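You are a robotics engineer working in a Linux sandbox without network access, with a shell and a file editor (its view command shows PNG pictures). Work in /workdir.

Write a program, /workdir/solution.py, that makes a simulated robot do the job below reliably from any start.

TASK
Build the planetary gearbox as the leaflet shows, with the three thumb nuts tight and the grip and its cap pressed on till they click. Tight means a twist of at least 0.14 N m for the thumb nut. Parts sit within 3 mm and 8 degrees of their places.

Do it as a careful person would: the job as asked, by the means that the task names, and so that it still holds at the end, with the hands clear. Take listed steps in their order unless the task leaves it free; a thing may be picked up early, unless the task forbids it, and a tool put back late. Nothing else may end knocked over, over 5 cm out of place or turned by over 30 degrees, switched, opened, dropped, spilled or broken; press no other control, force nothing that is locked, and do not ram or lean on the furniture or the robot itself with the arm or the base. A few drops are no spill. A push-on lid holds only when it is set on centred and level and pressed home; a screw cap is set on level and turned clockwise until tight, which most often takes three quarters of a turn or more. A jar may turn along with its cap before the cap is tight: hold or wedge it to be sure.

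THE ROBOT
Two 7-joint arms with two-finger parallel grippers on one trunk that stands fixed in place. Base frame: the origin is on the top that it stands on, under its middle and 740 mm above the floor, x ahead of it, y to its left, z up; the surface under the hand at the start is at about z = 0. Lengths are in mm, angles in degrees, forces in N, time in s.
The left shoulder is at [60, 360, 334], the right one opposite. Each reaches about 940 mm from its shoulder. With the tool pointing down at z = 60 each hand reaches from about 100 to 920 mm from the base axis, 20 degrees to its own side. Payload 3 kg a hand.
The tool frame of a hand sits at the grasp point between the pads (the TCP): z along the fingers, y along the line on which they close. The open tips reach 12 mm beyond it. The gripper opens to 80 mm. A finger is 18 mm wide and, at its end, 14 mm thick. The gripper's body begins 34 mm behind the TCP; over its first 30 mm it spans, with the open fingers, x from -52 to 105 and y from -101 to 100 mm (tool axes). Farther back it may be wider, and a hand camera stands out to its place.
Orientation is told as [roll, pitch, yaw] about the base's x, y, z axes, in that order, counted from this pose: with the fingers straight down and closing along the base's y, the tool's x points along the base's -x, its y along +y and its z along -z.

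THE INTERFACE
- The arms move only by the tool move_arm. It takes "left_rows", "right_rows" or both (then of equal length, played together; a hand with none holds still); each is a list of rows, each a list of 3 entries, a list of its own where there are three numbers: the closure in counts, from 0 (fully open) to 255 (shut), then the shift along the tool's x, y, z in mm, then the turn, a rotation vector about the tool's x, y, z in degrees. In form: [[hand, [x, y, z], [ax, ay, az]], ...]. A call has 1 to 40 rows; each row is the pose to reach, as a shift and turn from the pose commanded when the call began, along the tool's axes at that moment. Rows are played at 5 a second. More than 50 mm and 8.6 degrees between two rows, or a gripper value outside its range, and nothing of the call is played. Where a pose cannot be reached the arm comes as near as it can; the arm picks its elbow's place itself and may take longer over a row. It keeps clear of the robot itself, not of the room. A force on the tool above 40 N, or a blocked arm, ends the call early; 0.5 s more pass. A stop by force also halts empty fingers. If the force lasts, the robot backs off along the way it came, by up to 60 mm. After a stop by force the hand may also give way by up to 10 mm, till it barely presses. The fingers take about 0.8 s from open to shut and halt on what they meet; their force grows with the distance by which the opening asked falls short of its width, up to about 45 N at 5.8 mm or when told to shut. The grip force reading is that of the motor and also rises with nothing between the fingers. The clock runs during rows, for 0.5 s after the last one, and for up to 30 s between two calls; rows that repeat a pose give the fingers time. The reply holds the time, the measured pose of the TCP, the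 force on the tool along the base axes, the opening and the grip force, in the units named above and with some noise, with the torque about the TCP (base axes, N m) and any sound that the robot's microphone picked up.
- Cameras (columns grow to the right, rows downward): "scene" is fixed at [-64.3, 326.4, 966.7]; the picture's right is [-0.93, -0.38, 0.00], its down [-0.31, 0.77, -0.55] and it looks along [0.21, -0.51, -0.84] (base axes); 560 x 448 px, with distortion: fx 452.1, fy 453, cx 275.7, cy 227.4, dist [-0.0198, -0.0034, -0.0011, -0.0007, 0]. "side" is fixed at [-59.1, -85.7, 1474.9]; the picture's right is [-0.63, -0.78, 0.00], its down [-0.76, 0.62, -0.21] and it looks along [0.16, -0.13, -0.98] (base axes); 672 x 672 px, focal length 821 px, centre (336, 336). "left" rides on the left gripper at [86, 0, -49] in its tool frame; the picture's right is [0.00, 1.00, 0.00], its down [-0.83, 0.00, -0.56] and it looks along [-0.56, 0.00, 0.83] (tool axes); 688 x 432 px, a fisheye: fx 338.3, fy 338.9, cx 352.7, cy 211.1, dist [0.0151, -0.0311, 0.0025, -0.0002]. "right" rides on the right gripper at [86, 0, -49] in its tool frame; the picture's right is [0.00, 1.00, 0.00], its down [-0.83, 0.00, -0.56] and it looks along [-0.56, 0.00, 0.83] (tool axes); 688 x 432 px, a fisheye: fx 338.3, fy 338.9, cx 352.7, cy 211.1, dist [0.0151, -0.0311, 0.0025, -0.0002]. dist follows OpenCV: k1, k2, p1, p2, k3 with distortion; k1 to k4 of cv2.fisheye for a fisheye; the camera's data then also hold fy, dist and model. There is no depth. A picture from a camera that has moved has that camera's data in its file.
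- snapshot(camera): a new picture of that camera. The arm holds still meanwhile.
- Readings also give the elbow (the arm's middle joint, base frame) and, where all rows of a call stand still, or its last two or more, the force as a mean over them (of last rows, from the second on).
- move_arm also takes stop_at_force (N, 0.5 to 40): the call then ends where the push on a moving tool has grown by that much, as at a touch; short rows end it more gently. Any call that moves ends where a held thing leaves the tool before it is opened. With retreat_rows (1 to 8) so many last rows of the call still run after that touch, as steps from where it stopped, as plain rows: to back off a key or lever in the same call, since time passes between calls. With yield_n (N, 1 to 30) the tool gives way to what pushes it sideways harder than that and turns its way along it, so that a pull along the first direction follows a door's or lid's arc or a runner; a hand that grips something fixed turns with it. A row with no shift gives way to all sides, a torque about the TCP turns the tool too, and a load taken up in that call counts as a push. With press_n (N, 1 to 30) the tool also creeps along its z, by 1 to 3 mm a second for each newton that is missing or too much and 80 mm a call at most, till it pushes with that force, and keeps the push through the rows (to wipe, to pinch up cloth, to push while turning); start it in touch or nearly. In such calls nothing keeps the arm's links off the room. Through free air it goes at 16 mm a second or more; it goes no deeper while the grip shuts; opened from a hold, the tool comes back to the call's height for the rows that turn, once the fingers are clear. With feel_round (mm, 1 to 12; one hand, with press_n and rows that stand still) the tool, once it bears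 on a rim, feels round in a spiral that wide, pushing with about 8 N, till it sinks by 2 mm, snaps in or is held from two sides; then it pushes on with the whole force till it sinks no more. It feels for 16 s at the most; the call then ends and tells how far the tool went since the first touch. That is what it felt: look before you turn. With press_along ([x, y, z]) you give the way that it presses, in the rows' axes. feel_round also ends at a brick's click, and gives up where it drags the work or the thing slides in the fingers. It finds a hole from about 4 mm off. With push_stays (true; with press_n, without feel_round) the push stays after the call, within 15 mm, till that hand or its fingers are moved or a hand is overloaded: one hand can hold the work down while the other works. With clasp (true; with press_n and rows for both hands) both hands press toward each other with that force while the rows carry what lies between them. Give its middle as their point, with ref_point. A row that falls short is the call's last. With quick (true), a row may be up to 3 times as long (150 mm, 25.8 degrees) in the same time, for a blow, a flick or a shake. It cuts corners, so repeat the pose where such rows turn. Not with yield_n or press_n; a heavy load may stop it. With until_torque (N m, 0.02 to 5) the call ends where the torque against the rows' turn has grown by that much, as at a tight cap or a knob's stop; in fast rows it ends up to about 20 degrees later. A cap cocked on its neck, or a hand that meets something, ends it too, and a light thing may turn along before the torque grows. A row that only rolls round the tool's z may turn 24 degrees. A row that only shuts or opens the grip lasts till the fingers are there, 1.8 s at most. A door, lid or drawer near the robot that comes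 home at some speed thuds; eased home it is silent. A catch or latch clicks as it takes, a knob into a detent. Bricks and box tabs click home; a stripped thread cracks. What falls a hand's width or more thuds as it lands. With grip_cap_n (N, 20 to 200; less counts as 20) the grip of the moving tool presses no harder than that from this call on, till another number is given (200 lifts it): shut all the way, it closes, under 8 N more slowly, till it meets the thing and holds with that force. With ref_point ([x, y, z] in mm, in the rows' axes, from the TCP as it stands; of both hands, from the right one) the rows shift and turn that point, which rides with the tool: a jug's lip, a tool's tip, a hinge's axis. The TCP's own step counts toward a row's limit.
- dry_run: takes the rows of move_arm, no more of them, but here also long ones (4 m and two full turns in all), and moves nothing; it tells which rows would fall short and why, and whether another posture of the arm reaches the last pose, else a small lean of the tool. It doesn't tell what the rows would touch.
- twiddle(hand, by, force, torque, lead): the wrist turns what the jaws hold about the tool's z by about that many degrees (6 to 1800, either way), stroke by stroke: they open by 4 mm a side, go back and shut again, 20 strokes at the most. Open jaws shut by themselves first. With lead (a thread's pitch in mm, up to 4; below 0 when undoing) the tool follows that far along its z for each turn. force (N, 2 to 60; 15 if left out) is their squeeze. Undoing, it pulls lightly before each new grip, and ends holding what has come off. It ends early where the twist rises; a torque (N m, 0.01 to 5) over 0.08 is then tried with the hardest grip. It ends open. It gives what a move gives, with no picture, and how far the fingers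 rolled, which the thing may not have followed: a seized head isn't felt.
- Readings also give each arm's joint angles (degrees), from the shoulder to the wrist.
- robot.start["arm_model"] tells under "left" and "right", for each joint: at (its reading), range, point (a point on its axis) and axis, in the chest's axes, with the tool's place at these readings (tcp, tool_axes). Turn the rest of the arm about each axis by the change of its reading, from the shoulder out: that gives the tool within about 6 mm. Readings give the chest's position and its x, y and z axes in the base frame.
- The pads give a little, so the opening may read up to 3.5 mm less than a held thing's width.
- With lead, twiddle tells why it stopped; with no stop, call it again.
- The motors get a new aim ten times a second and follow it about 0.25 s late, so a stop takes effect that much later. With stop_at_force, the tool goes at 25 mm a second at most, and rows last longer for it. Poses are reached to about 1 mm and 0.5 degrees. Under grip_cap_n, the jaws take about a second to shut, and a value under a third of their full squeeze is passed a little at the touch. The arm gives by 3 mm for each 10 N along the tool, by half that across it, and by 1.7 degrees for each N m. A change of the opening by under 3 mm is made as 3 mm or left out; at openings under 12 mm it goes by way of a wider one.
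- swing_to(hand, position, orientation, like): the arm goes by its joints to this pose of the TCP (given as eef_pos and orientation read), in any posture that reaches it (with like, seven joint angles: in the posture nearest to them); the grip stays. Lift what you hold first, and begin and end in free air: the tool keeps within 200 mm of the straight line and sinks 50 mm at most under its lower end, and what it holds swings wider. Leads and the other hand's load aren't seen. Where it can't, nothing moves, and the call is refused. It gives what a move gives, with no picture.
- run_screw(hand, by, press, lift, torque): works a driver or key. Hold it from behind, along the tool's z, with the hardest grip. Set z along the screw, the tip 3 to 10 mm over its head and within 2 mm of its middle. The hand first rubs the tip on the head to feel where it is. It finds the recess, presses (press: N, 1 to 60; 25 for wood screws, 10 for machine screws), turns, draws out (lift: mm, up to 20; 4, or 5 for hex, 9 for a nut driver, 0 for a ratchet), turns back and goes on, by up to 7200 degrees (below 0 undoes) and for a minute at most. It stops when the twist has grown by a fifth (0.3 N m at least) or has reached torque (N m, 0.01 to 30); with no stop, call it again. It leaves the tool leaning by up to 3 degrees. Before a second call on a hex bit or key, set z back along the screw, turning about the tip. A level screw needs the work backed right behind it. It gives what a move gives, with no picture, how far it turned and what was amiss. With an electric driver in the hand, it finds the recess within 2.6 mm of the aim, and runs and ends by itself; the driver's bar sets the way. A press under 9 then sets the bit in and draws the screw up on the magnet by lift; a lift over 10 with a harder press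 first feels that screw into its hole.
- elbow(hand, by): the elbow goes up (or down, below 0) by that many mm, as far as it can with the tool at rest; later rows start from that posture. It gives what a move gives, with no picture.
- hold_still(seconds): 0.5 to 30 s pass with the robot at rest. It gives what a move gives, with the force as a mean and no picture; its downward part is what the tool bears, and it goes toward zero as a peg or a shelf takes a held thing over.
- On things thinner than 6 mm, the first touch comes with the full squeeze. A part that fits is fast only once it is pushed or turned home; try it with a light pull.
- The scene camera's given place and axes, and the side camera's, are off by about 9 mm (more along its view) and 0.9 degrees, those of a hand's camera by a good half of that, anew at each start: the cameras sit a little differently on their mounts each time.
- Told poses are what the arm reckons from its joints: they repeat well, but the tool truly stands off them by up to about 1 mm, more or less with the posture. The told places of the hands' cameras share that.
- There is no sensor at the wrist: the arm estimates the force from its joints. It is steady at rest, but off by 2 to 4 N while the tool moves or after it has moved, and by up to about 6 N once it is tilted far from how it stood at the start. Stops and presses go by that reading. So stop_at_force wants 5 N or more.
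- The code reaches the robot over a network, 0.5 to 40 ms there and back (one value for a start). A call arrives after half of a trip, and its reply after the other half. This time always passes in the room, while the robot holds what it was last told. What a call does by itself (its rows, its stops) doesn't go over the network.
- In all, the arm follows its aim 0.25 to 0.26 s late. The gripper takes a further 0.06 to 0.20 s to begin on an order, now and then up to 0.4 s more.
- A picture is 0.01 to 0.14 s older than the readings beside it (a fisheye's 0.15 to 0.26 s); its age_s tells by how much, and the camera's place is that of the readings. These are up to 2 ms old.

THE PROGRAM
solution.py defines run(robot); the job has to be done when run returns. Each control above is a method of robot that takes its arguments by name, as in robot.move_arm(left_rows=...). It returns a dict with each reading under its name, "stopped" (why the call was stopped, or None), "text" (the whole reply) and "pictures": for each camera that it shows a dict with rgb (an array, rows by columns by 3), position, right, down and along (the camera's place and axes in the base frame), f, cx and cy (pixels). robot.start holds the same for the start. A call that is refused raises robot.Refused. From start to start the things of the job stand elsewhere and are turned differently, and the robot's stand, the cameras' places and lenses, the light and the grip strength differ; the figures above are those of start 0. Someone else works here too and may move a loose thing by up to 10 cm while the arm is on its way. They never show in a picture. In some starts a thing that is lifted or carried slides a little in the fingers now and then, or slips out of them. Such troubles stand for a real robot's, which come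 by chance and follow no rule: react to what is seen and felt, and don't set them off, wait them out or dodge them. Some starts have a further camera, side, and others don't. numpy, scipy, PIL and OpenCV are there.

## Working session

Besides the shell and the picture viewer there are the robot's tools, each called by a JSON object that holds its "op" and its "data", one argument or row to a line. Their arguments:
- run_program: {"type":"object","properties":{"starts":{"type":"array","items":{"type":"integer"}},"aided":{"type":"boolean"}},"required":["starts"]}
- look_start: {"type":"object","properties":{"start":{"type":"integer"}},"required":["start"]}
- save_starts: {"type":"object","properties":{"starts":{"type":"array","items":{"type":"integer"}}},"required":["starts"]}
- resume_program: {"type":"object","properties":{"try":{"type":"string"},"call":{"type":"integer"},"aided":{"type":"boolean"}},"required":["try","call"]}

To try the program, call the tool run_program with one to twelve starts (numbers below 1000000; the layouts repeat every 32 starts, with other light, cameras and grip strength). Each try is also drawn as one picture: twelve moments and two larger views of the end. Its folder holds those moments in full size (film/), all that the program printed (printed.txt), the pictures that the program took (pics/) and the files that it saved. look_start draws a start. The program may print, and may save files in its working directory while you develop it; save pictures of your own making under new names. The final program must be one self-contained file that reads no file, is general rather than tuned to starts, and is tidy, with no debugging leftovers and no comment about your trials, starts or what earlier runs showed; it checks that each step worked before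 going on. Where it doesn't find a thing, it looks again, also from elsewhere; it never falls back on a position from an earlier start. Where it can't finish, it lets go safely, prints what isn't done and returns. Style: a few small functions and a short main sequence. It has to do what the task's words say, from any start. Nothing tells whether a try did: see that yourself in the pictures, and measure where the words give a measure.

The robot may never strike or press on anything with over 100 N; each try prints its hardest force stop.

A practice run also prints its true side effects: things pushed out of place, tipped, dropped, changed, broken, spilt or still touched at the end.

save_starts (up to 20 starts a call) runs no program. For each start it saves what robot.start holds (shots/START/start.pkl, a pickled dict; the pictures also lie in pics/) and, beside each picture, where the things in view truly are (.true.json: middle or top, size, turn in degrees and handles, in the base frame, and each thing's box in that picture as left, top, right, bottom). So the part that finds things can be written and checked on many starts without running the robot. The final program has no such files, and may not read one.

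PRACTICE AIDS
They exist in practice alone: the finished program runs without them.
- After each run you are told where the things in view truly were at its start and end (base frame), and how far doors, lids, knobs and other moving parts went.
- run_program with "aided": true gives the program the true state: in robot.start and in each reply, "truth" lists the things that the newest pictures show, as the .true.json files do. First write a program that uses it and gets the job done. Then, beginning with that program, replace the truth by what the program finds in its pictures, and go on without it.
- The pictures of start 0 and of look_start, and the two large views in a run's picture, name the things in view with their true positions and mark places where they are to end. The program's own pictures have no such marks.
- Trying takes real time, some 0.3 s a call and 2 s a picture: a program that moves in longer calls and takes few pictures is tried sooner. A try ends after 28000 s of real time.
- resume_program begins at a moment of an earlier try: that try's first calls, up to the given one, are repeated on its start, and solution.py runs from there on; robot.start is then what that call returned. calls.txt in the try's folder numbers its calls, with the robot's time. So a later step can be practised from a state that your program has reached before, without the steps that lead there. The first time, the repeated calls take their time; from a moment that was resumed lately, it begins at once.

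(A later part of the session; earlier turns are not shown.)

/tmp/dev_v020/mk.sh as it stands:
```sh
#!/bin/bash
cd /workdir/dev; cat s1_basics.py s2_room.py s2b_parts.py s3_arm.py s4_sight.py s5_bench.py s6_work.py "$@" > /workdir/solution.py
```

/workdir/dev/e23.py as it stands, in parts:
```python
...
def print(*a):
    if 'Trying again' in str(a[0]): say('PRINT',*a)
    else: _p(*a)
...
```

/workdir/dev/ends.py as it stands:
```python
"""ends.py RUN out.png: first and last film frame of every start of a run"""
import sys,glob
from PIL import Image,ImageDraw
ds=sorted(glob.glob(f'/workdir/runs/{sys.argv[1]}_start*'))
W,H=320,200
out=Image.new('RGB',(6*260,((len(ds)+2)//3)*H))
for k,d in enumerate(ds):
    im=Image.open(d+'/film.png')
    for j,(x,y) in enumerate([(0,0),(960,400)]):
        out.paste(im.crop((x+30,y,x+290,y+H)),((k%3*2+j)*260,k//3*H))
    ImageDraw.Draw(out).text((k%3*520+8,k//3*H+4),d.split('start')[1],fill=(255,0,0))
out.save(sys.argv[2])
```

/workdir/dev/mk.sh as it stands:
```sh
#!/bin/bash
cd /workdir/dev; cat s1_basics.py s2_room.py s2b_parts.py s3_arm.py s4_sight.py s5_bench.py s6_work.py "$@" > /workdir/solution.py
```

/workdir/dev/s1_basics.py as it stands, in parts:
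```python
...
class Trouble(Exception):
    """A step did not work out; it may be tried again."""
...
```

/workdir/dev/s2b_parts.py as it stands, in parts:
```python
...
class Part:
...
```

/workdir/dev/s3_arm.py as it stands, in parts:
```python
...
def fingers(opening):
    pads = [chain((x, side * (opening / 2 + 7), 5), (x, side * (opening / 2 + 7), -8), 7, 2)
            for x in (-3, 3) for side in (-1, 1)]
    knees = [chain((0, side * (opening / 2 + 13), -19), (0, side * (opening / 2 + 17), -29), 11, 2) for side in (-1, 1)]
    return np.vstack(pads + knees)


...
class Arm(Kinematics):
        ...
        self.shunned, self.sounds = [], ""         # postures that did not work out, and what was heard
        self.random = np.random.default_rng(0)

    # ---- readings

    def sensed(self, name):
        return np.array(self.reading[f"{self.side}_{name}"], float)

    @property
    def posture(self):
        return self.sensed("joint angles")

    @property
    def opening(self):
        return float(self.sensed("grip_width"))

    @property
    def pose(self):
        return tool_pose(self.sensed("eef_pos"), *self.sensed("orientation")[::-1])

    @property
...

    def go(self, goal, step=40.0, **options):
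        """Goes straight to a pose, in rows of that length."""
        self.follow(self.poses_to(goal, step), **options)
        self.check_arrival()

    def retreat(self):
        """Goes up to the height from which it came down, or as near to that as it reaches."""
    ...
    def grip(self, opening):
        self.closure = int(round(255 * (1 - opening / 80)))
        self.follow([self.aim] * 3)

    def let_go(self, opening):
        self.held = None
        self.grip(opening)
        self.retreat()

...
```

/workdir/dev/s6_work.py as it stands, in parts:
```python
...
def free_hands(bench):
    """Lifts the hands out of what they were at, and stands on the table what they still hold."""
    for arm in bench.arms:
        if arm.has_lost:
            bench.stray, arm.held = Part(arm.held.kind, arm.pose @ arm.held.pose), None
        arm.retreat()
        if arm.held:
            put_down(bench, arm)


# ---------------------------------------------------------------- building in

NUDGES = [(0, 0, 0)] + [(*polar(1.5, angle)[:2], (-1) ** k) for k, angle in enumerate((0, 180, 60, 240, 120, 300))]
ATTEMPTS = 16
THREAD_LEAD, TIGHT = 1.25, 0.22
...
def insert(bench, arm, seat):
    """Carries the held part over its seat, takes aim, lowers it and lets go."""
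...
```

{"op": "run_program", "data": {
  "starts": [323,333,334,335,336,337,338,339,340,341,342,343]
}}

```text
start 323: the program ran to its end; ended at 1205 s after 646 calls; force stops 0; side effects: none; picture: runs/040_start323/film.png
truly, at the start (base frame, mm): skate bearing middle [326.0, -234.0, 19.0], turned -101.0 degrees; skate bearing middle [319.0, -270.0, 19.0], turned -101.0 degrees; skate bearing middle [312.0, -305.0, 19.0], turned -101.0 degrees; skate bearing middle [305.0, -340.0, 19.0], turned -101.0 degrees; sun gear middle [270.0, 138.0, 23.0], turned -96.0 degrees; planet gear middle [231.0, 17.0, 12.0], turned 62.0 degrees; planet gear middle [206.0, -248.0, 12.0], turned 109.0 degrees; planet gear middle [451.0, -72.0, 12.0], turned 68.0 degrees; ring gear middle [276.0, 321.0, 8.0], turned 169.0 degrees; three-armed bridge middle [463.0, 61.0, 13.0], turned -179.0 degrees; thumb nut middle [14.0, 208.0, 7.0], turned -10.0 degrees; thumb nut middle [497.0, 135.0, 7.0], turned -9.0 degrees; thumb nut middle [430.0, 406.0, 7.0], turned -123.0 degrees; hand grip middle [468.0, -226.0, 18.0], turned 148.0 degrees; centre cap middle [302.0, -159.0, 8.0], turned 2.0 degrees; gearbox leaflet middle [639.0, 12.0, 133.0], turned -92.0 degrees
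truly, at the end (base frame, mm): skate bearing middle [340.0, 0.0, 18.0], turned -101.0 degrees; skate bearing middle [382.0, 0.0, 18.0], turned -72.0 degrees; skate bearing middle [319.0, 37.0, 18.0], turned -90.0 degrees; skate bearing middle [319.0, -37.0, 18.0], turned -102.0 degrees; sun gear middle [340.0, 0.0, 36.0], turned -90.0 degrees; planet gear middle [319.0, 37.0, 26.0], turned 152.0 degrees; planet gear middle [319.0, -37.0, 26.0], turned 120.0 degrees; planet gear middle [382.0, 0.0, 26.0], turned 29.0 degrees; ring gear middle [340.0, 0.0, 20.0], turned 150.0 degrees; three-armed bridge middle [335.0, -9.0, 34.0], turned 150.0 degrees; thumb nut middle [319.0, -36.0, 54.0], turned 48.0 degrees; thumb nut middle [382.0, 0.0, 54.0], turned 6.0 degrees; thumb nut middle [319.0, 36.0, 54.0], turned 177.0 degrees; hand grip middle [340.0, 0.0, 65.0], turned -150.0 degrees; centre cap middle [340.0, 0.0, 83.0], turned 17.0 degrees
The gearbox is built.

start 333: the program ran to its end; ended at 1253 s after 698 calls; force stops 0; side effects: none; picture: runs/040_start333/film.png
truly, at the start (base frame, mm): skate bearing middle [255.0, -278.0, 19.0], turned -90.0 degrees; skate bearing middle [255.0, -314.0, 19.0], turned -90.0 degrees; skate bearing middle [256.0, -350.0, 19.0], turned -90.0 degrees; skate bearing middle [256.0, -386.0, 19.0], turned -90.0 degrees; sun gear middle [159.0, -63.0, 23.0], turned 97.0 degrees; planet gear middle [208.0, -470.0, 12.0], turned 48.0 degrees; planet gear middle [492.0, -423.0, 12.0], turned 47.0 degrees; planet gear middle [371.0, -341.0, 12.0], turned -165.0 degrees; ring gear middle [298.0, 84.0, 8.0], turned -170.0 degrees; three-armed bridge middle [466.0, -49.0, 13.0], turned 96.0 degrees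; thumb nut middle [135.0, 240.0, 7.0], turned -14.0 degrees; thumb nut middle [478.0, 201.0, 7.0], turned 168.0 degrees; thumb nut middle [97.0, 62.0, 7.0], turned -112.0 degrees; hand grip middle [457.0, -540.0, 18.0], turned 54.0 degrees; centre cap middle [153.0, -192.0, 8.0], turned 127.0 degrees; gearbox leaflet middle [630.0, -126.0, 133.0], turned -90.0 degrees
truly, at the end (base frame, mm): skate bearing middle [340.0, -100.0, 18.0], turned -45.0 degrees; skate bearing middle [382.0, -100.0, 18.0], turned -15.0 degrees; skate bearing middle [319.0, -136.0, 18.0], turned -30.0 degrees; skate bearing middle [319.0, -64.0, 18.0], turned -77.0 degrees; sun gear middle [340.0, -100.0, 36.0], turned 120.0 degrees; planet gear middle [319.0, -136.0, 26.0], turned 149.0 degrees; planet gear middle [319.0, -64.0, 26.0], turned 150.0 degrees; planet gear middle [382.0, -100.0, 26.0], turned -119.0 degrees; ring gear middle [340.0, -100.0, 20.0], turned -150.0 degrees; three-armed bridge middle [335.0, -91.0, 34.0], turned 30.0 degrees; thumb nut middle [319.0, -136.0, 54.0], turned 2.0 degrees; thumb nut middle [382.0, -100.0, 54.0], turned 140.0 degrees; thumb nut middle [319.0, -64.0, 54.0], turned 129.0 degrees; hand grip middle [340.0, -100.0, 65.0], turned 150.0 degrees; centre cap middle [340.0, -100.0, 83.0], turned 142.0 degrees
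The gearbox is built.

start 334: the program ran to its end; ended at 1341 s after 774 calls; force stops 0; side effects: none; picture: runs/040_start334/film.png
truly, at the start (base frame, mm): skate bearing middle [161.0, -48.0, 19.0], turned -87.0 degrees; skate bearing middle [163.0, -84.0, 19.0], turned -87.0 degrees; skate bearing middle [165.0, -120.0, 19.0], turned -87.0 degrees; skate bearing middle [167.0, -156.0, 19.0], turned -87.0 degrees; sun gear middle [110.0, 72.0, 23.0], turned -23.0 degrees; planet gear middle [78.0, -208.0, 12.0], turned -15.0 degrees; planet gear middle [500.0, -164.0, 12.0], turned 125.0 degrees; planet gear middle [346.0, -237.0, 12.0], turned 70.0 degrees; ring gear middle [319.0, 490.0, 8.0], turned 7.0 degrees; three-armed bridge middle [280.0, 194.0, 13.0], turned -153.0 degrees; thumb nut middle [198.0, 391.0, 7.0], turned -75.0 degrees; thumb nut middle [83.0, 165.0, 7.0], turned 172.0 degrees; thumb nut middle [171.0, 215.0, 7.0], turned -118.0 degrees; hand grip middle [303.0, -147.0, 18.0], turned 115.0 degrees; centre cap middle [365.0, -154.0, 8.0], turned -69.0 degrees; gearbox leaflet middle [555.0, 149.0, 133.0], turned -89.0 degrees
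truly, at the end (base frame, mm): skate bearing middle [332.0, 50.0, 18.0], turned -57.0 degrees; skate bearing middle [290.0, 50.0, 18.0], turned -72.0 degrees; skate bearing middle [269.0, 87.0, 18.0], turned -54.0 degrees; skate bearing middle [269.0, 14.0, 18.0], turned -81.0 degrees; sun gear middle [290.0, 50.0, 36.0], turned -151.0 degrees; planet gear middle [269.0, 14.0, 26.0], turned 0.0 degrees; planet gear middle [269.0, 87.0, 26.0], turned -150.0 degrees; planet gear middle [332.0, 50.0, 26.0], turned 122.0 degrees; ring gear middle [290.0, 51.0, 20.0], turned 20.0 degrees; three-armed bridge middle [285.0, 41.0, 34.0], turned 150.0 degrees; thumb nut middle [269.0, 14.0, 54.0], turned -60.0 degrees; thumb nut middle [269.0, 86.0, 54.0], turned 128.0 degrees; thumb nut middle [332.0, 50.0, 54.0], turned -166.0 degrees; hand grip middle [290.0, 50.0, 65.0], turned 117.0 degrees; centre cap middle [290.0, 50.0, 83.0], turned -70.0 degrees
Trying again, since stopped in row 4 (right hand): the held thing left the tool; the commanded pose is now the measured one.
The gearbox is built.

start 335: the program ran to its end; ended at 1350 s after 751 calls; force stops 0; side effects: none; picture: runs/040_start335/film.png
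truly, at the start (base frame, mm): skate bearing middle [191.0, -95.0, 19.0], turned -94.0 degrees; skate bearing middle [188.0, -131.0, 19.0], turned -94.0 degrees; skate bearing middle [185.0, -167.0, 19.0], turned -94.0 degrees; skate bearing middle [183.0, -203.0, 19.0], turned -94.0 degrees; sun gear middle [69.0, 141.0, 23.0], turned 144.0 degrees; planet gear middle [358.0, -186.0, 12.0], turned 103.0 degrees; planet gear middle [360.0, -94.0, 12.0], turned 123.0 degrees; planet gear middle [54.0, -202.0, 12.0], turned 174.0 degrees; ring gear middle [257.0, 282.0, 8.0], turned -7.0 degrees; three-armed bridge middle [468.0, 303.0, 13.0], turned -65.0 degrees; thumb nut middle [100.0, 225.0, 7.0], turned -169.0 degrees; thumb nut middle [307.0, 414.0, 7.0], turned -132.0 degrees; thumb nut middle [439.0, 433.0, 7.0], turned 157.0 degrees; hand grip middle [76.0, -106.0, 18.0], turned -65.0 degrees; centre cap middle [164.0, -273.0, 8.0], turned -162.0 degrees; gearbox leaflet middle [569.0, -15.0, 133.0], turned -87.0 degrees
truly, at the end (base frame, mm): skate bearing middle [290.0, 50.0, 18.0], turned -79.0 degrees; skate bearing middle [332.0, 50.0, 18.0], turned -64.0 degrees; skate bearing middle [269.0, 87.0, 18.0], turned -64.0 degrees; skate bearing middle [269.0, 13.0, 18.0], turned -80.0 degrees; sun gear middle [290.0, 50.0, 36.0], turned 89.0 degrees; planet gear middle [269.0, 87.0, 26.0], turned -180.0 degrees; planet gear middle [332.0, 50.0, 26.0], turned 89.0 degrees; planet gear middle [269.0, 13.0, 26.0], turned 150.0 degrees; ring gear middle [290.0, 50.0, 20.0], turned -30.0 degrees; three-armed bridge middle [285.0, 40.0, 34.0], turned 150.0 degrees; thumb nut middle [269.0, 14.0, 54.0], turned -94.0 degrees; thumb nut middle [269.0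, 86.0, 54.0], turned -39.0 degrees; thumb nut middle [332.0, 50.0, 54.0], turned 94.0 degrees; hand grip middle [290.0, 50.0, 65.0], turned 31.0 degrees; centre cap middle [290.0, 50.0, 83.0], turned -147.0 degrees
The gearbox is built.

start 336: the program ran to its end; ended at 1458 s after 820 calls; force stops 0; side effects: none; picture: runs/040_start336/film.png
truly, at the start (base frame, mm): skate bearing middle [252.0, -343.0, 19.0], turned -89.0 degrees; skate bearing middle [252.0, -379.0, 19.0], turned -89.0 degrees; skate bearing middle [253.0, -415.0, 19.0], turned -89.0 degrees; skate bearing middle [253.0, -451.0, 19.0], turned -89.0 degrees; sun gear middle [387.0, -490.0, 23.0], turned 58.0 degrees; planet gear middle [455.0, -392.0, 12.0], turned 59.0 degrees; planet gear middle [474.0, -487.0, 12.0], turned 156.0 degrees; planet gear middle [193.0, -208.0, 12.0], turned 53.0 degrees; ring gear middle [184.0, -59.0, 8.0], turned 17.0 degrees; three-armed bridge middle [385.0, 10.0, 13.0], turned -124.0 degrees; thumb nut middle [289.0, 168.0, 7.0], turned -35.0 degrees; thumb nut middle [156.0, 146.0, 7.0], turned 149.0 degrees; thumb nut middle [374.0, 187.0, 7.0], turned -143.0 degrees; hand grip middle [54.0, -510.0, 18.0], turned -113.0 degrees; centre cap middle [172.0, -368.0, 8.0], turned 114.0 degrees; gearbox leaflet middle [630.0, -234.0, 133.0], turned -89.0 degrees
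truly, at the end (base frame, mm): skate bearing middle [382.0, -200.0, 18.0], turned 1.0 degrees; skate bearing middle [319.0, -163.0, 18.0], turned 31.0 degrees; skate bearing middle [340.0, -200.0, 18.0], turned -89.0 degrees; skate bearing middle [319.0, -236.0, 18.0], turned -57.0 degrees; sun gear middle [340.0, -200.0, 36.0], turned 90.0 degrees; planet gear middle [382.0, -200.0, 26.0], turned 91.0 degrees; planet gear middle [319.0, -236.0, 26.0], turned 150.0 degrees; planet gear middle [319.0, -164.0, 26.0], turned 90.0 degrees; ring gear middle [340.0, -199.0, 20.0], turned 60.0 degrees; three-armed bridge middle [350.0, -200.0, 34.0], turned -90.0 degrees; thumb nut middle [319.0, -164.0, 54.0], turned -35.0 degrees; thumb nut middle [319.0, -236.0, 54.0], turned -15.0 degrees; thumb nut middle [382.0, -200.0, 54.0], turned -157.0 degrees; hand grip middle [340.0, -200.0, 65.0], turned 61.0 degrees; centre cap middle [340.0, -200.0, 83.0], turned 131.0 degrees
The gearbox is built.

start 337: the program ran to its end; ended at 1308 s after 723 calls; force stops 0; side effects: none; picture: runs/040_start337/film.png
truly, at the start (base frame, mm): skate bearing middle [356.0, -41.0, 19.0], turned -107.0 degrees; skate bearing middle [345.0, -76.0, 19.0], turned -107.0 degrees; skate bearing middle [334.0, -110.0, 19.0], turned -107.0 degrees; skate bearing middle [323.0, -144.0, 19.0], turned -107.0 degrees; sun gear middle [481.0, -202.0, 23.0], turned 89.0 degrees; planet gear middle [426.0, -28.0, 12.0], turned -180.0 degrees; planet gear middle [320.0, -254.0, 12.0], turned -65.0 degrees; planet gear middle [41.0, -88.0, 12.0], turned 161.0 degrees; ring gear middle [293.0, 328.0, 8.0], turned -89.0 degrees; three-armed bridge middle [445.0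, 234.0, 13.0], turned -115.0 degrees; thumb nut middle [157.0, 131.0, 7.0], turned 30.0 degrees; thumb nut middle [355.0, 465.0, 7.0], turned -138.0 degrees; thumb nut middle [503.0, 139.0, 7.0], turned 21.0 degrees; hand grip middle [171.0, -250.0, 18.0], turned -125.0 degrees; centre cap middle [537.0, -246.0, 8.0], turned -3.0 degrees; gearbox leaflet middle [643.0, 110.0, 133.0], turned -89.0 degrees
truly, at the end (base frame, mm): skate bearing middle [340.0, 100.0, 18.0], turned -93.0 degrees; skate bearing middle [382.0, 100.0, 18.0], turned -79.0 degrees; skate bearing middle [319.0, 136.0, 18.0], turned -78.0 degrees; skate bearing middle [319.0, 64.0, 18.0], turned -124.0 degrees; sun gear middle [340.0, 100.0, 36.0], turned 90.0 degrees; planet gear middle [382.0, 100.0, 26.0], turned -151.0 degrees; planet gear middle [319.0, 136.0, 26.0], turned -59.0 degrees; planet gear middle [319.0, 64.0, 26.0], turned -90.0 degrees; ring gear middle [340.0, 99.0, 20.0], turned -110.0 degrees; three-armed bridge middle [351.0, 100.0, 34.0], turned -90.0 degrees; thumb nut middle [382.0, 100.0, 54.0], turned -34.0 degrees; thumb nut middle [319.0, 64.0, 54.0], turned 132.0 degrees; thumb nut middle [319.0, 136.0, 54.0], turned 92.0 degrees; hand grip middle [340.0, 100.0, 65.0], turned -30.0 degrees; centre cap middle [340.0, 100.0, 83.0], turned 43.0 degrees
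Trying again, since the planet gear is not between the fingers.
Trying again, since stopped in row 5 (left hand): the held thing left the tool; the commanded pose is now the measured one.
The gearbox is built.

start 338: the program ran to its end; ended at 1132 s after 604 calls; force stops 0; side effects: none; picture: runs/040_start338/film.png
truly, at the start (base frame, mm): skate bearing middle [270.0, -127.0, 19.0], turned -118.0 degrees; skate bearing middle [253.0, -159.0, 19.0], turned -118.0 degrees; skate bearing middle [237.0, -191.0, 19.0], turned -118.0 degrees; skate bearing middle [220.0, -223.0, 19.0], turned -118.0 degrees; sun gear middle [422.0, -77.0, 23.0], turned 41.0 degrees; planet gear middle [228.0, -378.0, 12.0], turned -67.0 degrees; planet gear middle [413.0, -214.0, 12.0], turned -128.0 degrees; planet gear middle [115.0, -148.0, 12.0], turned 169.0 degrees; ring gear middle [154.0, 148.0, 8.0], turned 177.0 degrees; three-armed bridge middle [317.0, 125.0, 13.0], turned -162.0 degrees; thumb nut middle [312.0, 256.0, 7.0], turned 46.0 degrees; thumb nut middle [398.0, 285.0, 7.0], turned -100.0 degrees; thumb nut middle [279.0, 311.0, 7.0], turned -2.0 degrees; hand grip middle [139.0, 8.0, 18.0], turned 129.0 degrees; centre cap middle [397.0, -327.0, 8.0], turned 148.0 degrees; gearbox leaflet middle [586.0, -15.0, 133.0], turned -89.0 degrees
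truly, at the end (base frame, mm): skate bearing middle [290.0, 0.0, 18.0], turned -101.0 degrees; skate bearing middle [332.0, 0.0, 18.0], turned -75.0 degrees; skate bearing middle [269.0, 37.0, 18.0], turned -87.0 degrees; skate bearing middle [269.0, -36.0, 18.0], turned -101.0 degrees; sun gear middle [290.0, 0.0, 36.0], turned -1.0 degrees; planet gear middle [269.0, -36.0, 26.0], turned 0.0 degrees; planet gear middle [269.0, 37.0, 26.0], turned -119.0 degrees; planet gear middle [332.0, 0.0, 26.0], turned -120.0 degrees; ring gear middle [290.0, -1.0, 20.0], turned 140.0 degrees; three-armed bridge middle [285.0, -9.0, 34.0], turned 150.0 degrees; thumb nut middle [332.0, 0.0, 54.0], turned 34.0 degrees; thumb nut middle [269.0, 36.0, 54.0], turned -98.0 degrees; thumb nut middle [269.0, -36.0, 54.0], turned -45.0 degrees; hand grip middle [290.0, 0.0, 65.0], turned -150.0 degrees; centre cap middle [290.0, 0.0, 83.0], turned 148.0 degrees
The gearbox is built.

start 339: the program ran to its end; ended at 1330 s after 704 calls; force stops 0; side effects: none; picture: runs/040_start339/film.png
truly, at the start (base frame, mm): skate bearing middle [161.0, -223.0, 19.0], turned -54.0 degrees; skate bearing middle [182.0, -252.0, 19.0], turned -54.0 degrees; skate bearing middle [203.0, -281.0, 19.0], turned -54.0 degrees; skate bearing middle [225.0, -310.0, 19.0], turned -54.0 degrees; sun gear middle [344.0, -505.0, 23.0], turned 133.0 degrees; planet gear middle [410.0, -309.0, 12.0], turned -142.0 degrees; planet gear middle [285.0, -394.0, 12.0], turned 157.0 degrees; planet gear middle [170.0, -83.0, 12.0], turned -51.0 degrees; ring gear middle [189.0, 107.0, 8.0], turned -126.0 degrees; three-armed bridge middle [383.0, 67.0, 13.0], turned -129.0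 degrees; thumb nut middle [184.0, 305.0, 7.0], turned -116.0 degrees; thumb nut middle [532.0, 279.0, 7.0], turned -74.0 degrees; thumb nut middle [281.0, 297.0, 7.0], turned -162.0 degrees; hand grip middle [431.0, -140.0, 18.0], turned 10.0 degrees; centre cap middle [359.0, -410.0, 8.0], turned -119.0 degrees; gearbox leaflet middle [635.0, 31.0, 133.0], turned -90.0 degrees
truly, at the end (base frame, mm): skate bearing middle [382.0, -50.0, 18.0], turned -17.0 degrees; skate bearing middle [319.0, -86.0, 18.0], turned -9.0 degrees; skate bearing middle [319.0, -14.0, 18.0], turned 58.0 degrees; skate bearing middle [340.0, -50.0, 18.0], turned 81.0 degrees; sun gear middle [340.0, -50.0, 36.0], turned -150.0 degrees; planet gear middle [382.0, -50.0, 26.0], turned -148.0 degrees; planet gear middle [319.0, -86.0, 26.0], turned 119.0 degrees; planet gear middle [319.0, -14.0, 26.0], turned -30.0 degrees; ring gear middle [340.0, -49.0, 20.0], turned -20.0 degrees; three-armed bridge middle [351.0, -50.0, 34.0], turned -90.0 degrees; thumb nut middle [319.0, -14.0, 54.0], turned -86.0 degrees; thumb nut middle [319.0, -86.0, 54.0], turned 168.0 degrees; thumb nut middle [382.0, -50.0, 54.0], turned 153.0 degrees; hand grip middle [340.0, -50.0, 65.0], turned 30.0 degrees; centre cap middle [340.0, -50.0, 83.0], turned 150.0 degrees
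The gearbox is built.

start 340: the program ran to its end; ended at 262 s after 247 calls; force stops 19, the hardest at 57 N; side effects: none; picture: runs/040_start340/film.png
truly, at the start (base frame, mm): skate bearing middle [202.0, -19.0, 19.0], turned -92.0 degrees; skate bearing middle [201.0, -55.0, 19.0], turned -92.0 degrees; skate bearing middle [200.0, -91.0, 19.0], turned -92.0 degrees; skate bearing middle [198.0, -127.0, 19.0], turned -92.0 degrees; sun gear middle [412.0, -147.0, 23.0], turned 37.0 degrees; planet gear middle [380.0, -253.0, 12.0], turned -170.0 degrees; planet gear middle [149.0, 127.0, 12.0], turned -157.0 degrees; planet gear middle [152.0, -228.0, 12.0], turned 72.0 degrees; ring gear middle [280.0, 279.0, 8.0], turned -95.0 degrees; three-armed bridge middle [446.0, 27.0, 13.0], turned 132.0 degrees; thumb nut middle [411.0, 382.0, 7.0], turned 179.0 degrees; thumb nut middle [262.0, 439.0, 7.0], turned 138.0 degrees; thumb nut middle [346.0, 453.0, 7.0], turned 123.0 degrees; hand grip middle [417.0, 187.0, 18.0], turned 100.0 degrees; centre cap middle [302.0, -221.0, 8.0], turned 130.0 degrees; gearbox leaflet middle [643.0, 38.0, 133.0], turned -90.0 degrees
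truly, at the end (base frame, mm): skate bearing middle [340.0, 100.0, 18.0], turned -92.0 degrees; skate bearing middle [382.0, 100.0, 18.0], turned -106.0 degrees; skate bearing middle [319.0, 136.0, 18.0], turned -57.0 degrees; skate bearing middle [319.0, 64.0, 18.0], turned -64.0 degrees; sun gear middle [412.0, -147.0, 23.0], turned 37.0 degrees; planet gear middle [380.0, -253.0, 12.0], turned -170.0 degrees; planet gear middle [149.0, 127.0, 12.0], turned -157.0 degrees; planet gear middle [152.0, -228.0, 12.0], turned 72.0 degrees; ring gear middle [280.0, 279.0, 8.0], turned -95.0 degrees; three-armed bridge middle [446.0, 27.0, 13.0], turned 132.0 degrees; thumb nut middle [411.0, 382.0, 7.0], turned 179.0 degrees; thumb nut middle [262.0, 439.0, 7.0], turned 138.0 degrees; thumb nut middle [346.0, 453.0, 7.0], turned 123.0 degrees; hand grip middle [417.0, 187.0, 18.0], turned 100.0 degrees; centre cap middle [302.0, -221.0, 8.0], turned 130.0 degrees; bearing holder middle [200.0, -73.0, 10.0], turned -92.0 degrees
nd): the force on the tool passed its limit at 45 N (the readings are from after the stop); the commanded pose is now the measured one.
Trying again, since stopped in row 2 (left hand): the force on the tool passed its limit at 54 N (the readings are from after the stop); the commanded pose is now the measured one.
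Trying again, since stopped in row 2 (left hand): the force on the tool passed its limit at 53 N (the readings are from after the stop); the commanded pose is now the measured one.
Trying again, since stopped in row 2 (left hand): the force on the tool passed its limit at 51 N (the readings are from after the stop); the commanded pose is now the measured one.
Trying again, since stopped in row 2 (left hand): the force on the tool passed its limit at 51 N (the readings are from after the stop); the commanded pose is now the measured one.
Trying again, since stopped in row 2 (left hand): the force on the tool passed its limit at 54 N (the readings are from after the stop); the commanded pose is now the measured one.
Trying again, since stopped in row 2 (left hand): the force on the tool passed its limit at 46 N (the readings are from after the stop); the commanded pose is now the measured one.
Trying again, since stopped in row 2 (left hand): the force on the tool passed its limit at 46 N (the readings are from after the stop); the commanded pose is now the measured one.
Trying again, since stopped in row 2 (left hand): the force on the tool passed its limit at 44 N (the readings are from after the stop); the commanded pose is now the measured one.
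Trying again, since stopped in row 2 (left hand): the force on the tool passed its limit at 56 N (the readings are from after the stop); the commanded pose is now the measured one.
Trying again, since stopped in row 2 (left hand): the force on the tool passed its limit at 46 N (the readings are from after the stop); the commanded pose is now the measured one.
Trying again, since stopped in row 2 (left hand): the force on the tool passed its limit at 57 N (the readings are from after the stop); the commanded pose is now the measured one.
Trying again, since stopped in row 2 (left hand): the force on the tool passed its limit at 46 N (the readings are from after the stop); the commanded pose is now the measured one.
Stopped, since the bearing could not be brought to its place. Not done: bearing, sun gear, planet gear, planet gear, planet gear, ring gear, bridge, thumb nut, thumb nut, thumb nut, grip, cap

start 341: the program ran to its end; ended at 1350 s after 770 calls; force stops 0; side effects: none; picture: runs/040_start341/film.png
truly, at the start (base frame, mm): skate bearing middle [245.0, -26.0, 19.0], turned -61.0 degrees; skate bearing middle [263.0, -57.0, 19.0], turned -61.0 degrees; skate bearing middle [280.0, -89.0, 19.0], turned -61.0 degrees; skate bearing middle [297.0, -121.0, 19.0], turned -61.0 degrees; sun gear middle [173.0, 118.0, 23.0], turned 12.0 degrees; planet gear middle [95.0, 42.0, 12.0], turned -65.0 degrees; planet gear middle [190.0, -221.0, 12.0], turned 127.0 degrees; planet gear middle [458.0, -97.0, 12.0], turned -1.0 degrees; ring gear middle [274.0, 319.0, 8.0], turned 59.0 degrees; three-armed bridge middle [457.0, 270.0, 13.0], turned -80.0 degrees; thumb nut middle [298.0, 514.0, 7.0], turned 17.0 degrees; thumb nut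 middle [111.0, 461.0, 7.0], turned -2.0 degrees; thumb nut middle [548.0, 321.0, 7.0], turned 175.0 degrees; hand grip middle [399.0, -202.0, 18.0], turned 140.0 degrees; centre cap middle [452.0, 117.0, 8.0], turned 100.0 degrees; printed pot middle [660.0, -320.0, 35.0], turned -90.0 degrees
truly, at the end (base frame, mm): skate bearing middle [382.0, 100.0, 18.0], turned -31.0 degrees; skate bearing middle [319.0, 136.0, 18.0], turned -47.0 degrees; skate bearing middle [340.0, 100.0, 18.0], turned -63.0 degrees; skate bearing middle [319.0, 64.0, 18.0], turned -76.0 degrees; sun gear middle [340.0, 100.0, 36.0], turned 30.0 degrees; planet gear middle [319.0, 64.0, 26.0], turned -120.0 degrees; planet gear middle [319.0, 136.0, 26.0], turned -178.0 degrees; planet gear middle [382.0, 100.0, 26.0], turned -31.0 degrees; ring gear middle [340.0, 99.0, 20.0], turned 40.0 degrees; three-armed bridge middle [351.0, 100.0, 34.0], turned -90.0 degrees; thumb nut middle [382.0, 100.0, 54.0], turned 77.0 degrees; thumb nut middle [319.0, 64.0, 54.0], turned -72.0 degrees; thumb nut middle [319.0, 136.0, 54.0], turned -180.0 degrees; hand grip middle [340.0, 100.0, 65.0], turned 150.0 degrees; centre cap middle [340.0, 100.0, 83.0], turned 85.0 degrees
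Trying again, since stopped (right hand): the held thing left the tool; the commanded pose is now the measured one.
The gearbox is built.

start 342: the program ran to its end; ended at 1175 s after 637 calls; force stops 0; side effects: none; picture: runs/040_start342/film.png
truly, at the start (base frame, mm): skate bearing middle [353.0, -288.0, 19.0], turned -109.0 degrees; skate bearing middle [341.0, -322.0, 19.0], turned -109.0 degrees; skate bearing middle [330.0, -356.0, 19.0], turned -109.0 degrees; skate bearing middle [318.0, -390.0, 19.0], turned -109.0 degrees; sun gear middle [445.0, -267.0, 23.0], turned 77.0 degrees; planet gear middle [372.0, -480.0, 12.0], turned -166.0 degrees; planet gear middle [202.0, -138.0, 12.0], turned 168.0 degrees; planet gear middle [504.0, -374.0, 12.0], turned -57.0 degrees; ring gear middle [305.0, 127.0, 8.0], turned -87.0 degrees; three-armed bridge middle [464.0, 85.0, 13.0], turned 104.0 degrees; thumb nut middle [122.0, 62.0, 7.0], turned -22.0 degrees; thumb nut middle [323.0, 328.0, 7.0], turned 49.0 degrees; thumb nut middle [505.0, 182.0, 7.0], turned -98.0 degrees; hand grip middle [239.0, -482.0, 18.0], turned -52.0 degrees; centre cap middle [456.0, -52.0, 8.0], turned 139.0 degrees; bearing holder middle [335.0, -339.0, 10.0], turned -109.0 degrees
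truly, at the end (base frame, mm): skate bearing middle [340.0, -100.0, 18.0], turned -93.0 degrees; skate bearing middle [382.0, -100.0, 18.0], turned -77.0 degrees; skate bearing middle [319.0, -64.0, 18.0], turned -94.0 degrees; skate bearing middle [319.0, -136.0, 18.0], turned -109.0 degrees; sun gear middle [340.0, -100.0, 36.0], turned 61.0 degrees; planet gear middle [319.0, -136.0, 26.0], turned -120.0 degrees; planet gear middle [383.0, -100.0, 26.0], turned -121.0 degrees; planet gear middle [319.0, -64.0, 26.0], turned 60.0 degrees; ring gear middle [340.0, -100.0, 20.0], turned -100.0 degrees; three-armed bridge middle [335.0, -109.0, 34.0], turned 150.0 degrees; thumb nut middle [319.0, -136.0, 54.0], turned -125.0 degrees; thumb nut middle [382.0, -100.0, 54.0], turned 19.0 degrees; thumb nut middle [319.0, -64.0, 54.0], turned -100.0 degrees; hand grip middle [340.0, -100.0, 65.0], turned 1.0 degrees; centre cap middle [340.0, -100.0, 83.0], turned 139.0 degrees
The gearbox is built.

start 343: the program ran to its end; ended at 1125 s after 633 calls; force stops 0; side effects: none; picture: runs/040_start343/film.png
truly, at the start (base frame, mm): skate bearing middle [232.0, -149.0, 19.0], turned -87.0 degrees; skate bearing middle [234.0, -185.0, 19.0], turned -87.0 degrees; skate bearing middle [236.0, -221.0, 19.0], turned -87.0 degrees; skate bearing middle [238.0, -257.0, 19.0], turned -87.0 degrees; sun gear middle [334.0, -269.0, 23.0], turned 57.0 degrees; planet gear middle [425.0, -338.0, 12.0], turned -56.0 degrees; planet gear middle [145.0, -151.0, 12.0], turned -130.0 degrees; planet gear middle [459.0, -170.0, 12.0], turned 49.0 degrees; ring gear middle [166.0, 101.0, 8.0], turned 71.0 degrees; three-armed bridge middle [371.0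, 364.0, 13.0], turned 26.0 degrees; thumb nut middle [474.0, 123.0, 7.0], turned -44.0 degrees; thumb nut middle [389.0, 258.0, 7.0], turned -110.0 degrees; thumb nut middle [315.0, 234.0, 7.0], turned 90.0 degrees; hand grip middle [363.0, -128.0, 18.0], turned -161.0 degrees; centre cap middle [293.0, -188.0, 8.0], turned -140.0 degrees; gearbox leaflet middle [624.0, -6.0, 133.0], turned -89.0 degrees
truly, at the end (base frame, mm): skate bearing middle [340.0, 0.0, 18.0], turned -77.0 degrees; skate bearing middle [382.0, 0.0, 18.0], turned -54.0 degrees; skate bearing middle [319.0, 36.0, 18.0], turned -55.0 degrees; skate bearing middle [319.0, -36.0, 18.0], turned -56.0 degrees; sun gear middle [341.0, 0.0, 36.0], turned 59.0 degrees; planet gear middle [319.0, -36.0, 26.0], turned -152.0 degrees; planet gear middle [382.0, 0.0, 26.0], turned -58.0 degrees; planet gear middle [319.0, 36.0, 26.0], turned 30.0 degrees; ring gear middle [340.0, 1.0, 20.0], turned 180.0 degrees; three-armed bridge middle [335.0, 9.0, 34.0], turned 30.0 degrees; thumb nut middle [382.0, 0.0, 54.0], turned -73.0 degrees; thumb nut middle [319.0, 36.0, 54.0], turned -136.0 degrees; thumb nut middle [319.0, -36.0, 54.0], turned 76.0 degrees; hand grip middle [341.0, 0.0, 65.0], turned -150.0 degrees; centre cap middle [341.0, 0.0, 83.0], turned -125.0 degrees
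Trying again, since the planet gear is not between the fingers.
The gearbox is built.
```

```bash
cd /workdir; cmp solution.py dev/old/v040/solution.py && echo same; ls runs/040_start340 runs/040_start340/film; head -8 runs/040_start340/printed.txt | cut -c1-250; tail -62 runs/040_start340/calls.txt | cut -c1-260
```

```text
same
runs/040_start340:
calls.txt
film
film.png
pics
printed.txt
solution.py

runs/040_start340/film:
00_0s.png
01_17s.png
02_35s.png
03_55s.png
04_72s.png
05_91s.png
06_117s.png
07_140s.png
08_165s.png
09_194s.png
10_228s.png
11_262s.png
Trying again, since the bearing has left the fingers.
Trying again, since stopped in row 2 (left hand): the force on the tool passed its limit at 44 N (the readings are from after the stop); the commanded pose is now the measured one.
Trying again, since stopped in row 2 (left hand): the force on the tool passed its limit at 53 N (the readings are from after the stop); the commanded pose is now the measured one.
Trying again, since stopped in row 2 (left hand): the force on the tool passed its limit at 45 N (the readings are from after the stop); the commanded pose is now the measured one.
Trying again, since stopped in row 2 (left hand): the force on the tool passed its limit at 54 N (the readings are from after the stop); the commanded pose is now the measured one.
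Trying again, since stopped in row 2 (left hand): the force on the tool passed its limit at 53 N (the readings are from after the stop); the commanded pose is now the measured one.
Trying again, since stopped in row 2 (left hand): the force on the tool passed its limit at 51 N (the readings are from after the stop); the commanded pose is now the measured one.
Trying again, since stopped in row 2 (left hand): the force on the tool passed its limit at 51 N (the readings are from after the stop); the commanded pose is now the measured one.
186 199.2 s move_arm
187 200.7 s move_arm
188 201.7 s hold_still
189 201.7 s snapshot
190 203.1 s move_arm
191 204.1 s hold_still
192 204.1 s snapshot
193 204.9 s move_arm
194 206.4 s move_arm
195 208.3 s swing_to
196 208.3 s dry_run
197 209.3 s hold_still
198 209.3 s snapshot
199 210.1 s move_arm
200 213.2 s move_arm
201 214.3 s move_arm
202 215.8 s move_arm
203 217.1 s move_arm
204 219.0 s swing_to
205 219.0 s dry_run
206 220.0 s hold_still
207 220.0 s snapshot
208 223.4 s move_arm
209 225.0 s swing_to
210 225.1 s dry_run
211 226.1 s hold_still
212 226.1 s snapshot
213 226.8 s dry_run
214 228.3 s move_arm
215 229.8 s move_arm
216 230.8 s hold_still
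217 230.8 s snapshot
218 232.4 s move_arm
219 233.4 s hold_still
220 233.4 s snapshot
221 234.2 s move_arm
222 235.7 s move_arm
223 238.1 s swing_to
224 238.1 s dry_run
225 239.1 s hold_still
226 239.2 s snapshot
227 240.7 s move_arm
228 242.8 s move_arm
229 243.8 s move_arm
230 244.7 s move_arm
231 245.7 s move_arm
232 246.6 s move_arm
233 247.6 s move_arm
234 248.5 s move_arm
235 249.5 s move_arm
236 250.5 s move_arm
237 251.5 s move_arm
238 252.5 s move_arm
239 253.4 s move_arm
240 254.4 s move_arm
241 255.4 s move_arm
242 256.4 s move_arm
243 257.5 s move_arm
244 258.6 s move_arm
245 259.6 s move_arm
246 260.6 s swing_to
247 261.5 s swing_to
```

View /workdir/runs/040_start340/film.png

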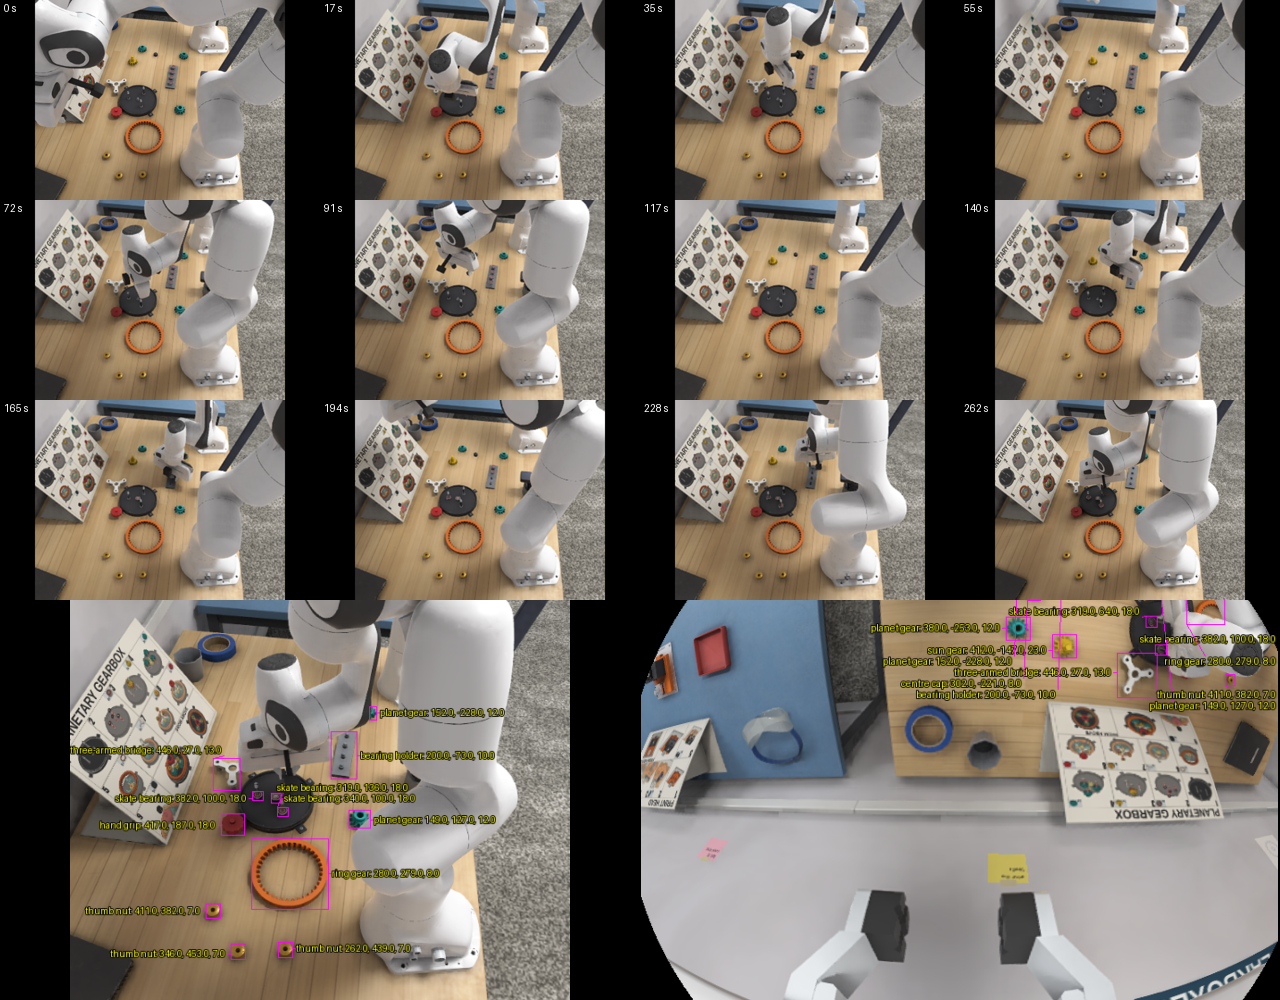

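```bash
cd /workdir; cat > solution.py <<'E'
def run(robot):
    def show(tag, r):
        print(tag, r["left_eef_pos"], "width", r["left_grip_width"], "grip", r["left_grip_force"], "F", r["left_wrist_force"], r["stopped"])
    show("at 228", robot.start)
    show("still", robot.hold_still(seconds=1.0))
    show("open", robot.move_arm(left_rows=[[195, [0, 0, 0], [0, 0, 0]]] * 3))
    show("up", robot.move_arm(left_rows=[[195, [0, 0, -z], [0, 0, 0]] for z in (15, 30, 45)]))
E
```

```text
(no output)
```

{"op": "resume_program", "data": {
  "try": "040_start340",
  "call": 228
}}

```text
start 340: the program ran to its end; ended at 247 s after 3 calls; force stops 0; side effects: none; picture: runs/041_start340/film.png
truly, at the start (base frame, mm): skate bearing middle [202.0, -19.0, 19.0], turned -92.0 degrees; skate bearing middle [201.0, -55.0, 19.0], turned -92.0 degrees; skate bearing middle [200.0, -91.0, 19.0], turned -92.0 degrees; skate bearing middle [198.0, -127.0, 19.0], turned -92.0 degrees; sun gear middle [412.0, -147.0, 23.0], turned 37.0 degrees; planet gear middle [380.0, -253.0, 12.0], turned -170.0 degrees; planet gear middle [149.0, 127.0, 12.0], turned -157.0 degrees; planet gear middle [152.0, -228.0, 12.0], turned 72.0 degrees; ring gear middle [280.0, 279.0, 8.0], turned -95.0 degrees; three-armed bridge middle [446.0, 27.0, 13.0], turned 132.0 degrees; thumb nut middle [411.0, 382.0, 7.0], turned 179.0 degrees; thumb nut middle [262.0, 439.0, 7.0], turned 138.0 degrees; thumb nut middle [346.0, 453.0, 7.0], turned 123.0 degrees; hand grip middle [417.0, 187.0, 18.0], turned 100.0 degrees; centre cap middle [302.0, -221.0, 8.0], turned 130.0 degrees; gearbox leaflet middle [643.0, 38.0, 133.0], turned -90.0 degrees
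truly, at the end (base frame, mm): skate bearing middle [340.0, 100.0, 18.0], turned -92.0 degrees; skate bearing middle [382.0, 100.0, 18.0], turned -106.0 degrees; skate bearing middle [319.0, 136.0, 18.0], turned -57.0 degrees; skate bearing middle [319.0, 64.0, 18.0], turned -64.0 degrees; sun gear middle [412.0, -147.0, 23.0], turned 37.0 degrees; planet gear middle [380.0, -253.0, 12.0], turned -170.0 degrees; planet gear middle [149.0, 127.0, 12.0], turned -157.0 degrees; planet gear middle [152.0, -228.0, 12.0], turned 72.0 degrees; ring gear middle [280.0, 279.0, 8.0], turned -95.0 degrees; three-armed bridge middle [446.0, 27.0, 13.0], turned 132.0 degrees; thumb nut middle [411.0, 382.0, 7.0], turned 179.0 degrees; thumb nut middle [262.0, 439.0, 7.0], turned 138.0 degrees; thumb nut middle [346.0, 453.0, 7.0], turned 123.0 degrees; hand grip middle [417.0, 187.0, 18.0], turned 100.0 degrees; centre cap middle [302.0, -221.0, 8.0], turned 130.0 degrees; bearing holder middle [200.0, -73.0, 10.0], turned -92.0 degrees
at 228 [318.7, 63.3, 57.5] width 7.5 grip 32.7 F [-0.7, -0.4, 1.3] stopped in row 8 (left hand): the held thing left the tool; the commanded pose is now the measured one
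still [318.7, 63.3, 57.5] width 7.5 grip 32.9 F [-1.2, 0.3, 1.8] None
open [318.7, 63.3, 57.5] width 18.5 grip 0.0 F [-1.1, 0.1, 1.2] None
up [318.5, 63.0, 102.6] width 18.5 grip 0.1 F [-1.0, 0.6, 1.0] None
```

```bash
cd /workdir; cp dev/old/v040/solution.py solution.py; grep -n "has_lost" dev/s*.py dev/devlib.py
```

```text
dev/s3_arm.py:146:    def has_lost(self):
dev/s3_arm.py:294:        if self.has_lost:
dev/s3_arm.py:339:            if self.has_lost:
dev/s6_work.py:249:        if arm.has_lost:
```

```bash
cd /workdir/dev; python3 - <<'E'
s=open('s3_arm.py').read()
def rep(s,a,b):
    assert s.count(a)==1,a
    return s.replace(a,b)
s=rep(s,'''    @property
    def has_lost(self):
        return self.held is not None and (self.opening < 3 or "left the tool" in (self.reading["stopped"] or ""))

''','')
s=rep(s,'''    def go(self, goal, step=40.0, **options):''','''    def check_hold(self):
        """Raises Trouble if a held part has left the fingers."""
        if self.held and (self.opening < 3 or "left the tool" in (self.reading["stopped"] or "")):
            raise Trouble(f"the {self.held.kind.name} has left the fingers")

    def go(self, goal, step=40.0, **options):''')
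s=rep(s,'''        if self.has_lost:
            raise Trouble(f"the {self.held.kind.name} has left the fingers")
        return bool(stopped)''','''        self.check_hold()
        return bool(stopped)''')
s=rep(s,'''            if self.has_lost:
                raise
''','''            self.check_hold()
''')
s=rep(s,'''int(round(255 * (1 - opening / 80)))''','''int(round(255 * max(1 - opening / 80, 0)))''')
open('s3_arm.py','w').write(s)
s=open('s6_work.py').read()
s=rep(s,'''    """Lifts the hands out of what they were at, and stands on the table what they still hold."""
    for arm in bench.arms:
        if arm.has_lost:
            bench.stray, arm.held = Part(arm.held.kind, arm.pose @ arm.held.pose), None
        arm.retreat()
''','''    """Lifts the hands out of what they were at, and stands on the table what they still hold.

    A hand that has lost its part, or is held down, opens before it goes up: its fingers may be shut on a post.
    """
    for arm in bench.arms:
        try:
            arm.check_hold()
            arm.retreat()
        except Trouble:
            if arm.held:
                bench.stray = Part(arm.held.kind, arm.pose @ arm.held.pose)
            arm.let_go(arm.opening + 12)
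''')
open('s6_work.py','w').write(s)
E
./mk.sh; grep -n "has_lost" ../solution.py; sed -n '/^def free_hands/,/^# ----/p' s6_work.py
```

```text
def free_hands(bench):
    """Lifts the hands out of what they were at, and stands on the table what they still hold.

    A hand that has lost its part, or is held down, opens before it goes up: its fingers may be shut on a post.
    """
    for arm in bench.arms:
        try:
            arm.check_hold()
            arm.retreat()
        except Trouble:
            if arm.held:
                bench.stray = Part(arm.held.kind, arm.pose @ arm.held.pose)
            arm.let_go(arm.opening + 12)
        if arm.held:
            put_down(bench, arm)


# ---------------------------------------------------------------- building in
```

```bash
cd /workdir/dev; ./mk.sh; mkdir -p old/v042; cp s*.py ../solution.py old/v042/; awk 'length>125' ../solution.py; python3 -c "import sys;sys.path.insert(0,'/workdir');import solution"; python3 ends.py 040 /tmp/e.png
```

```text
(no output)
```

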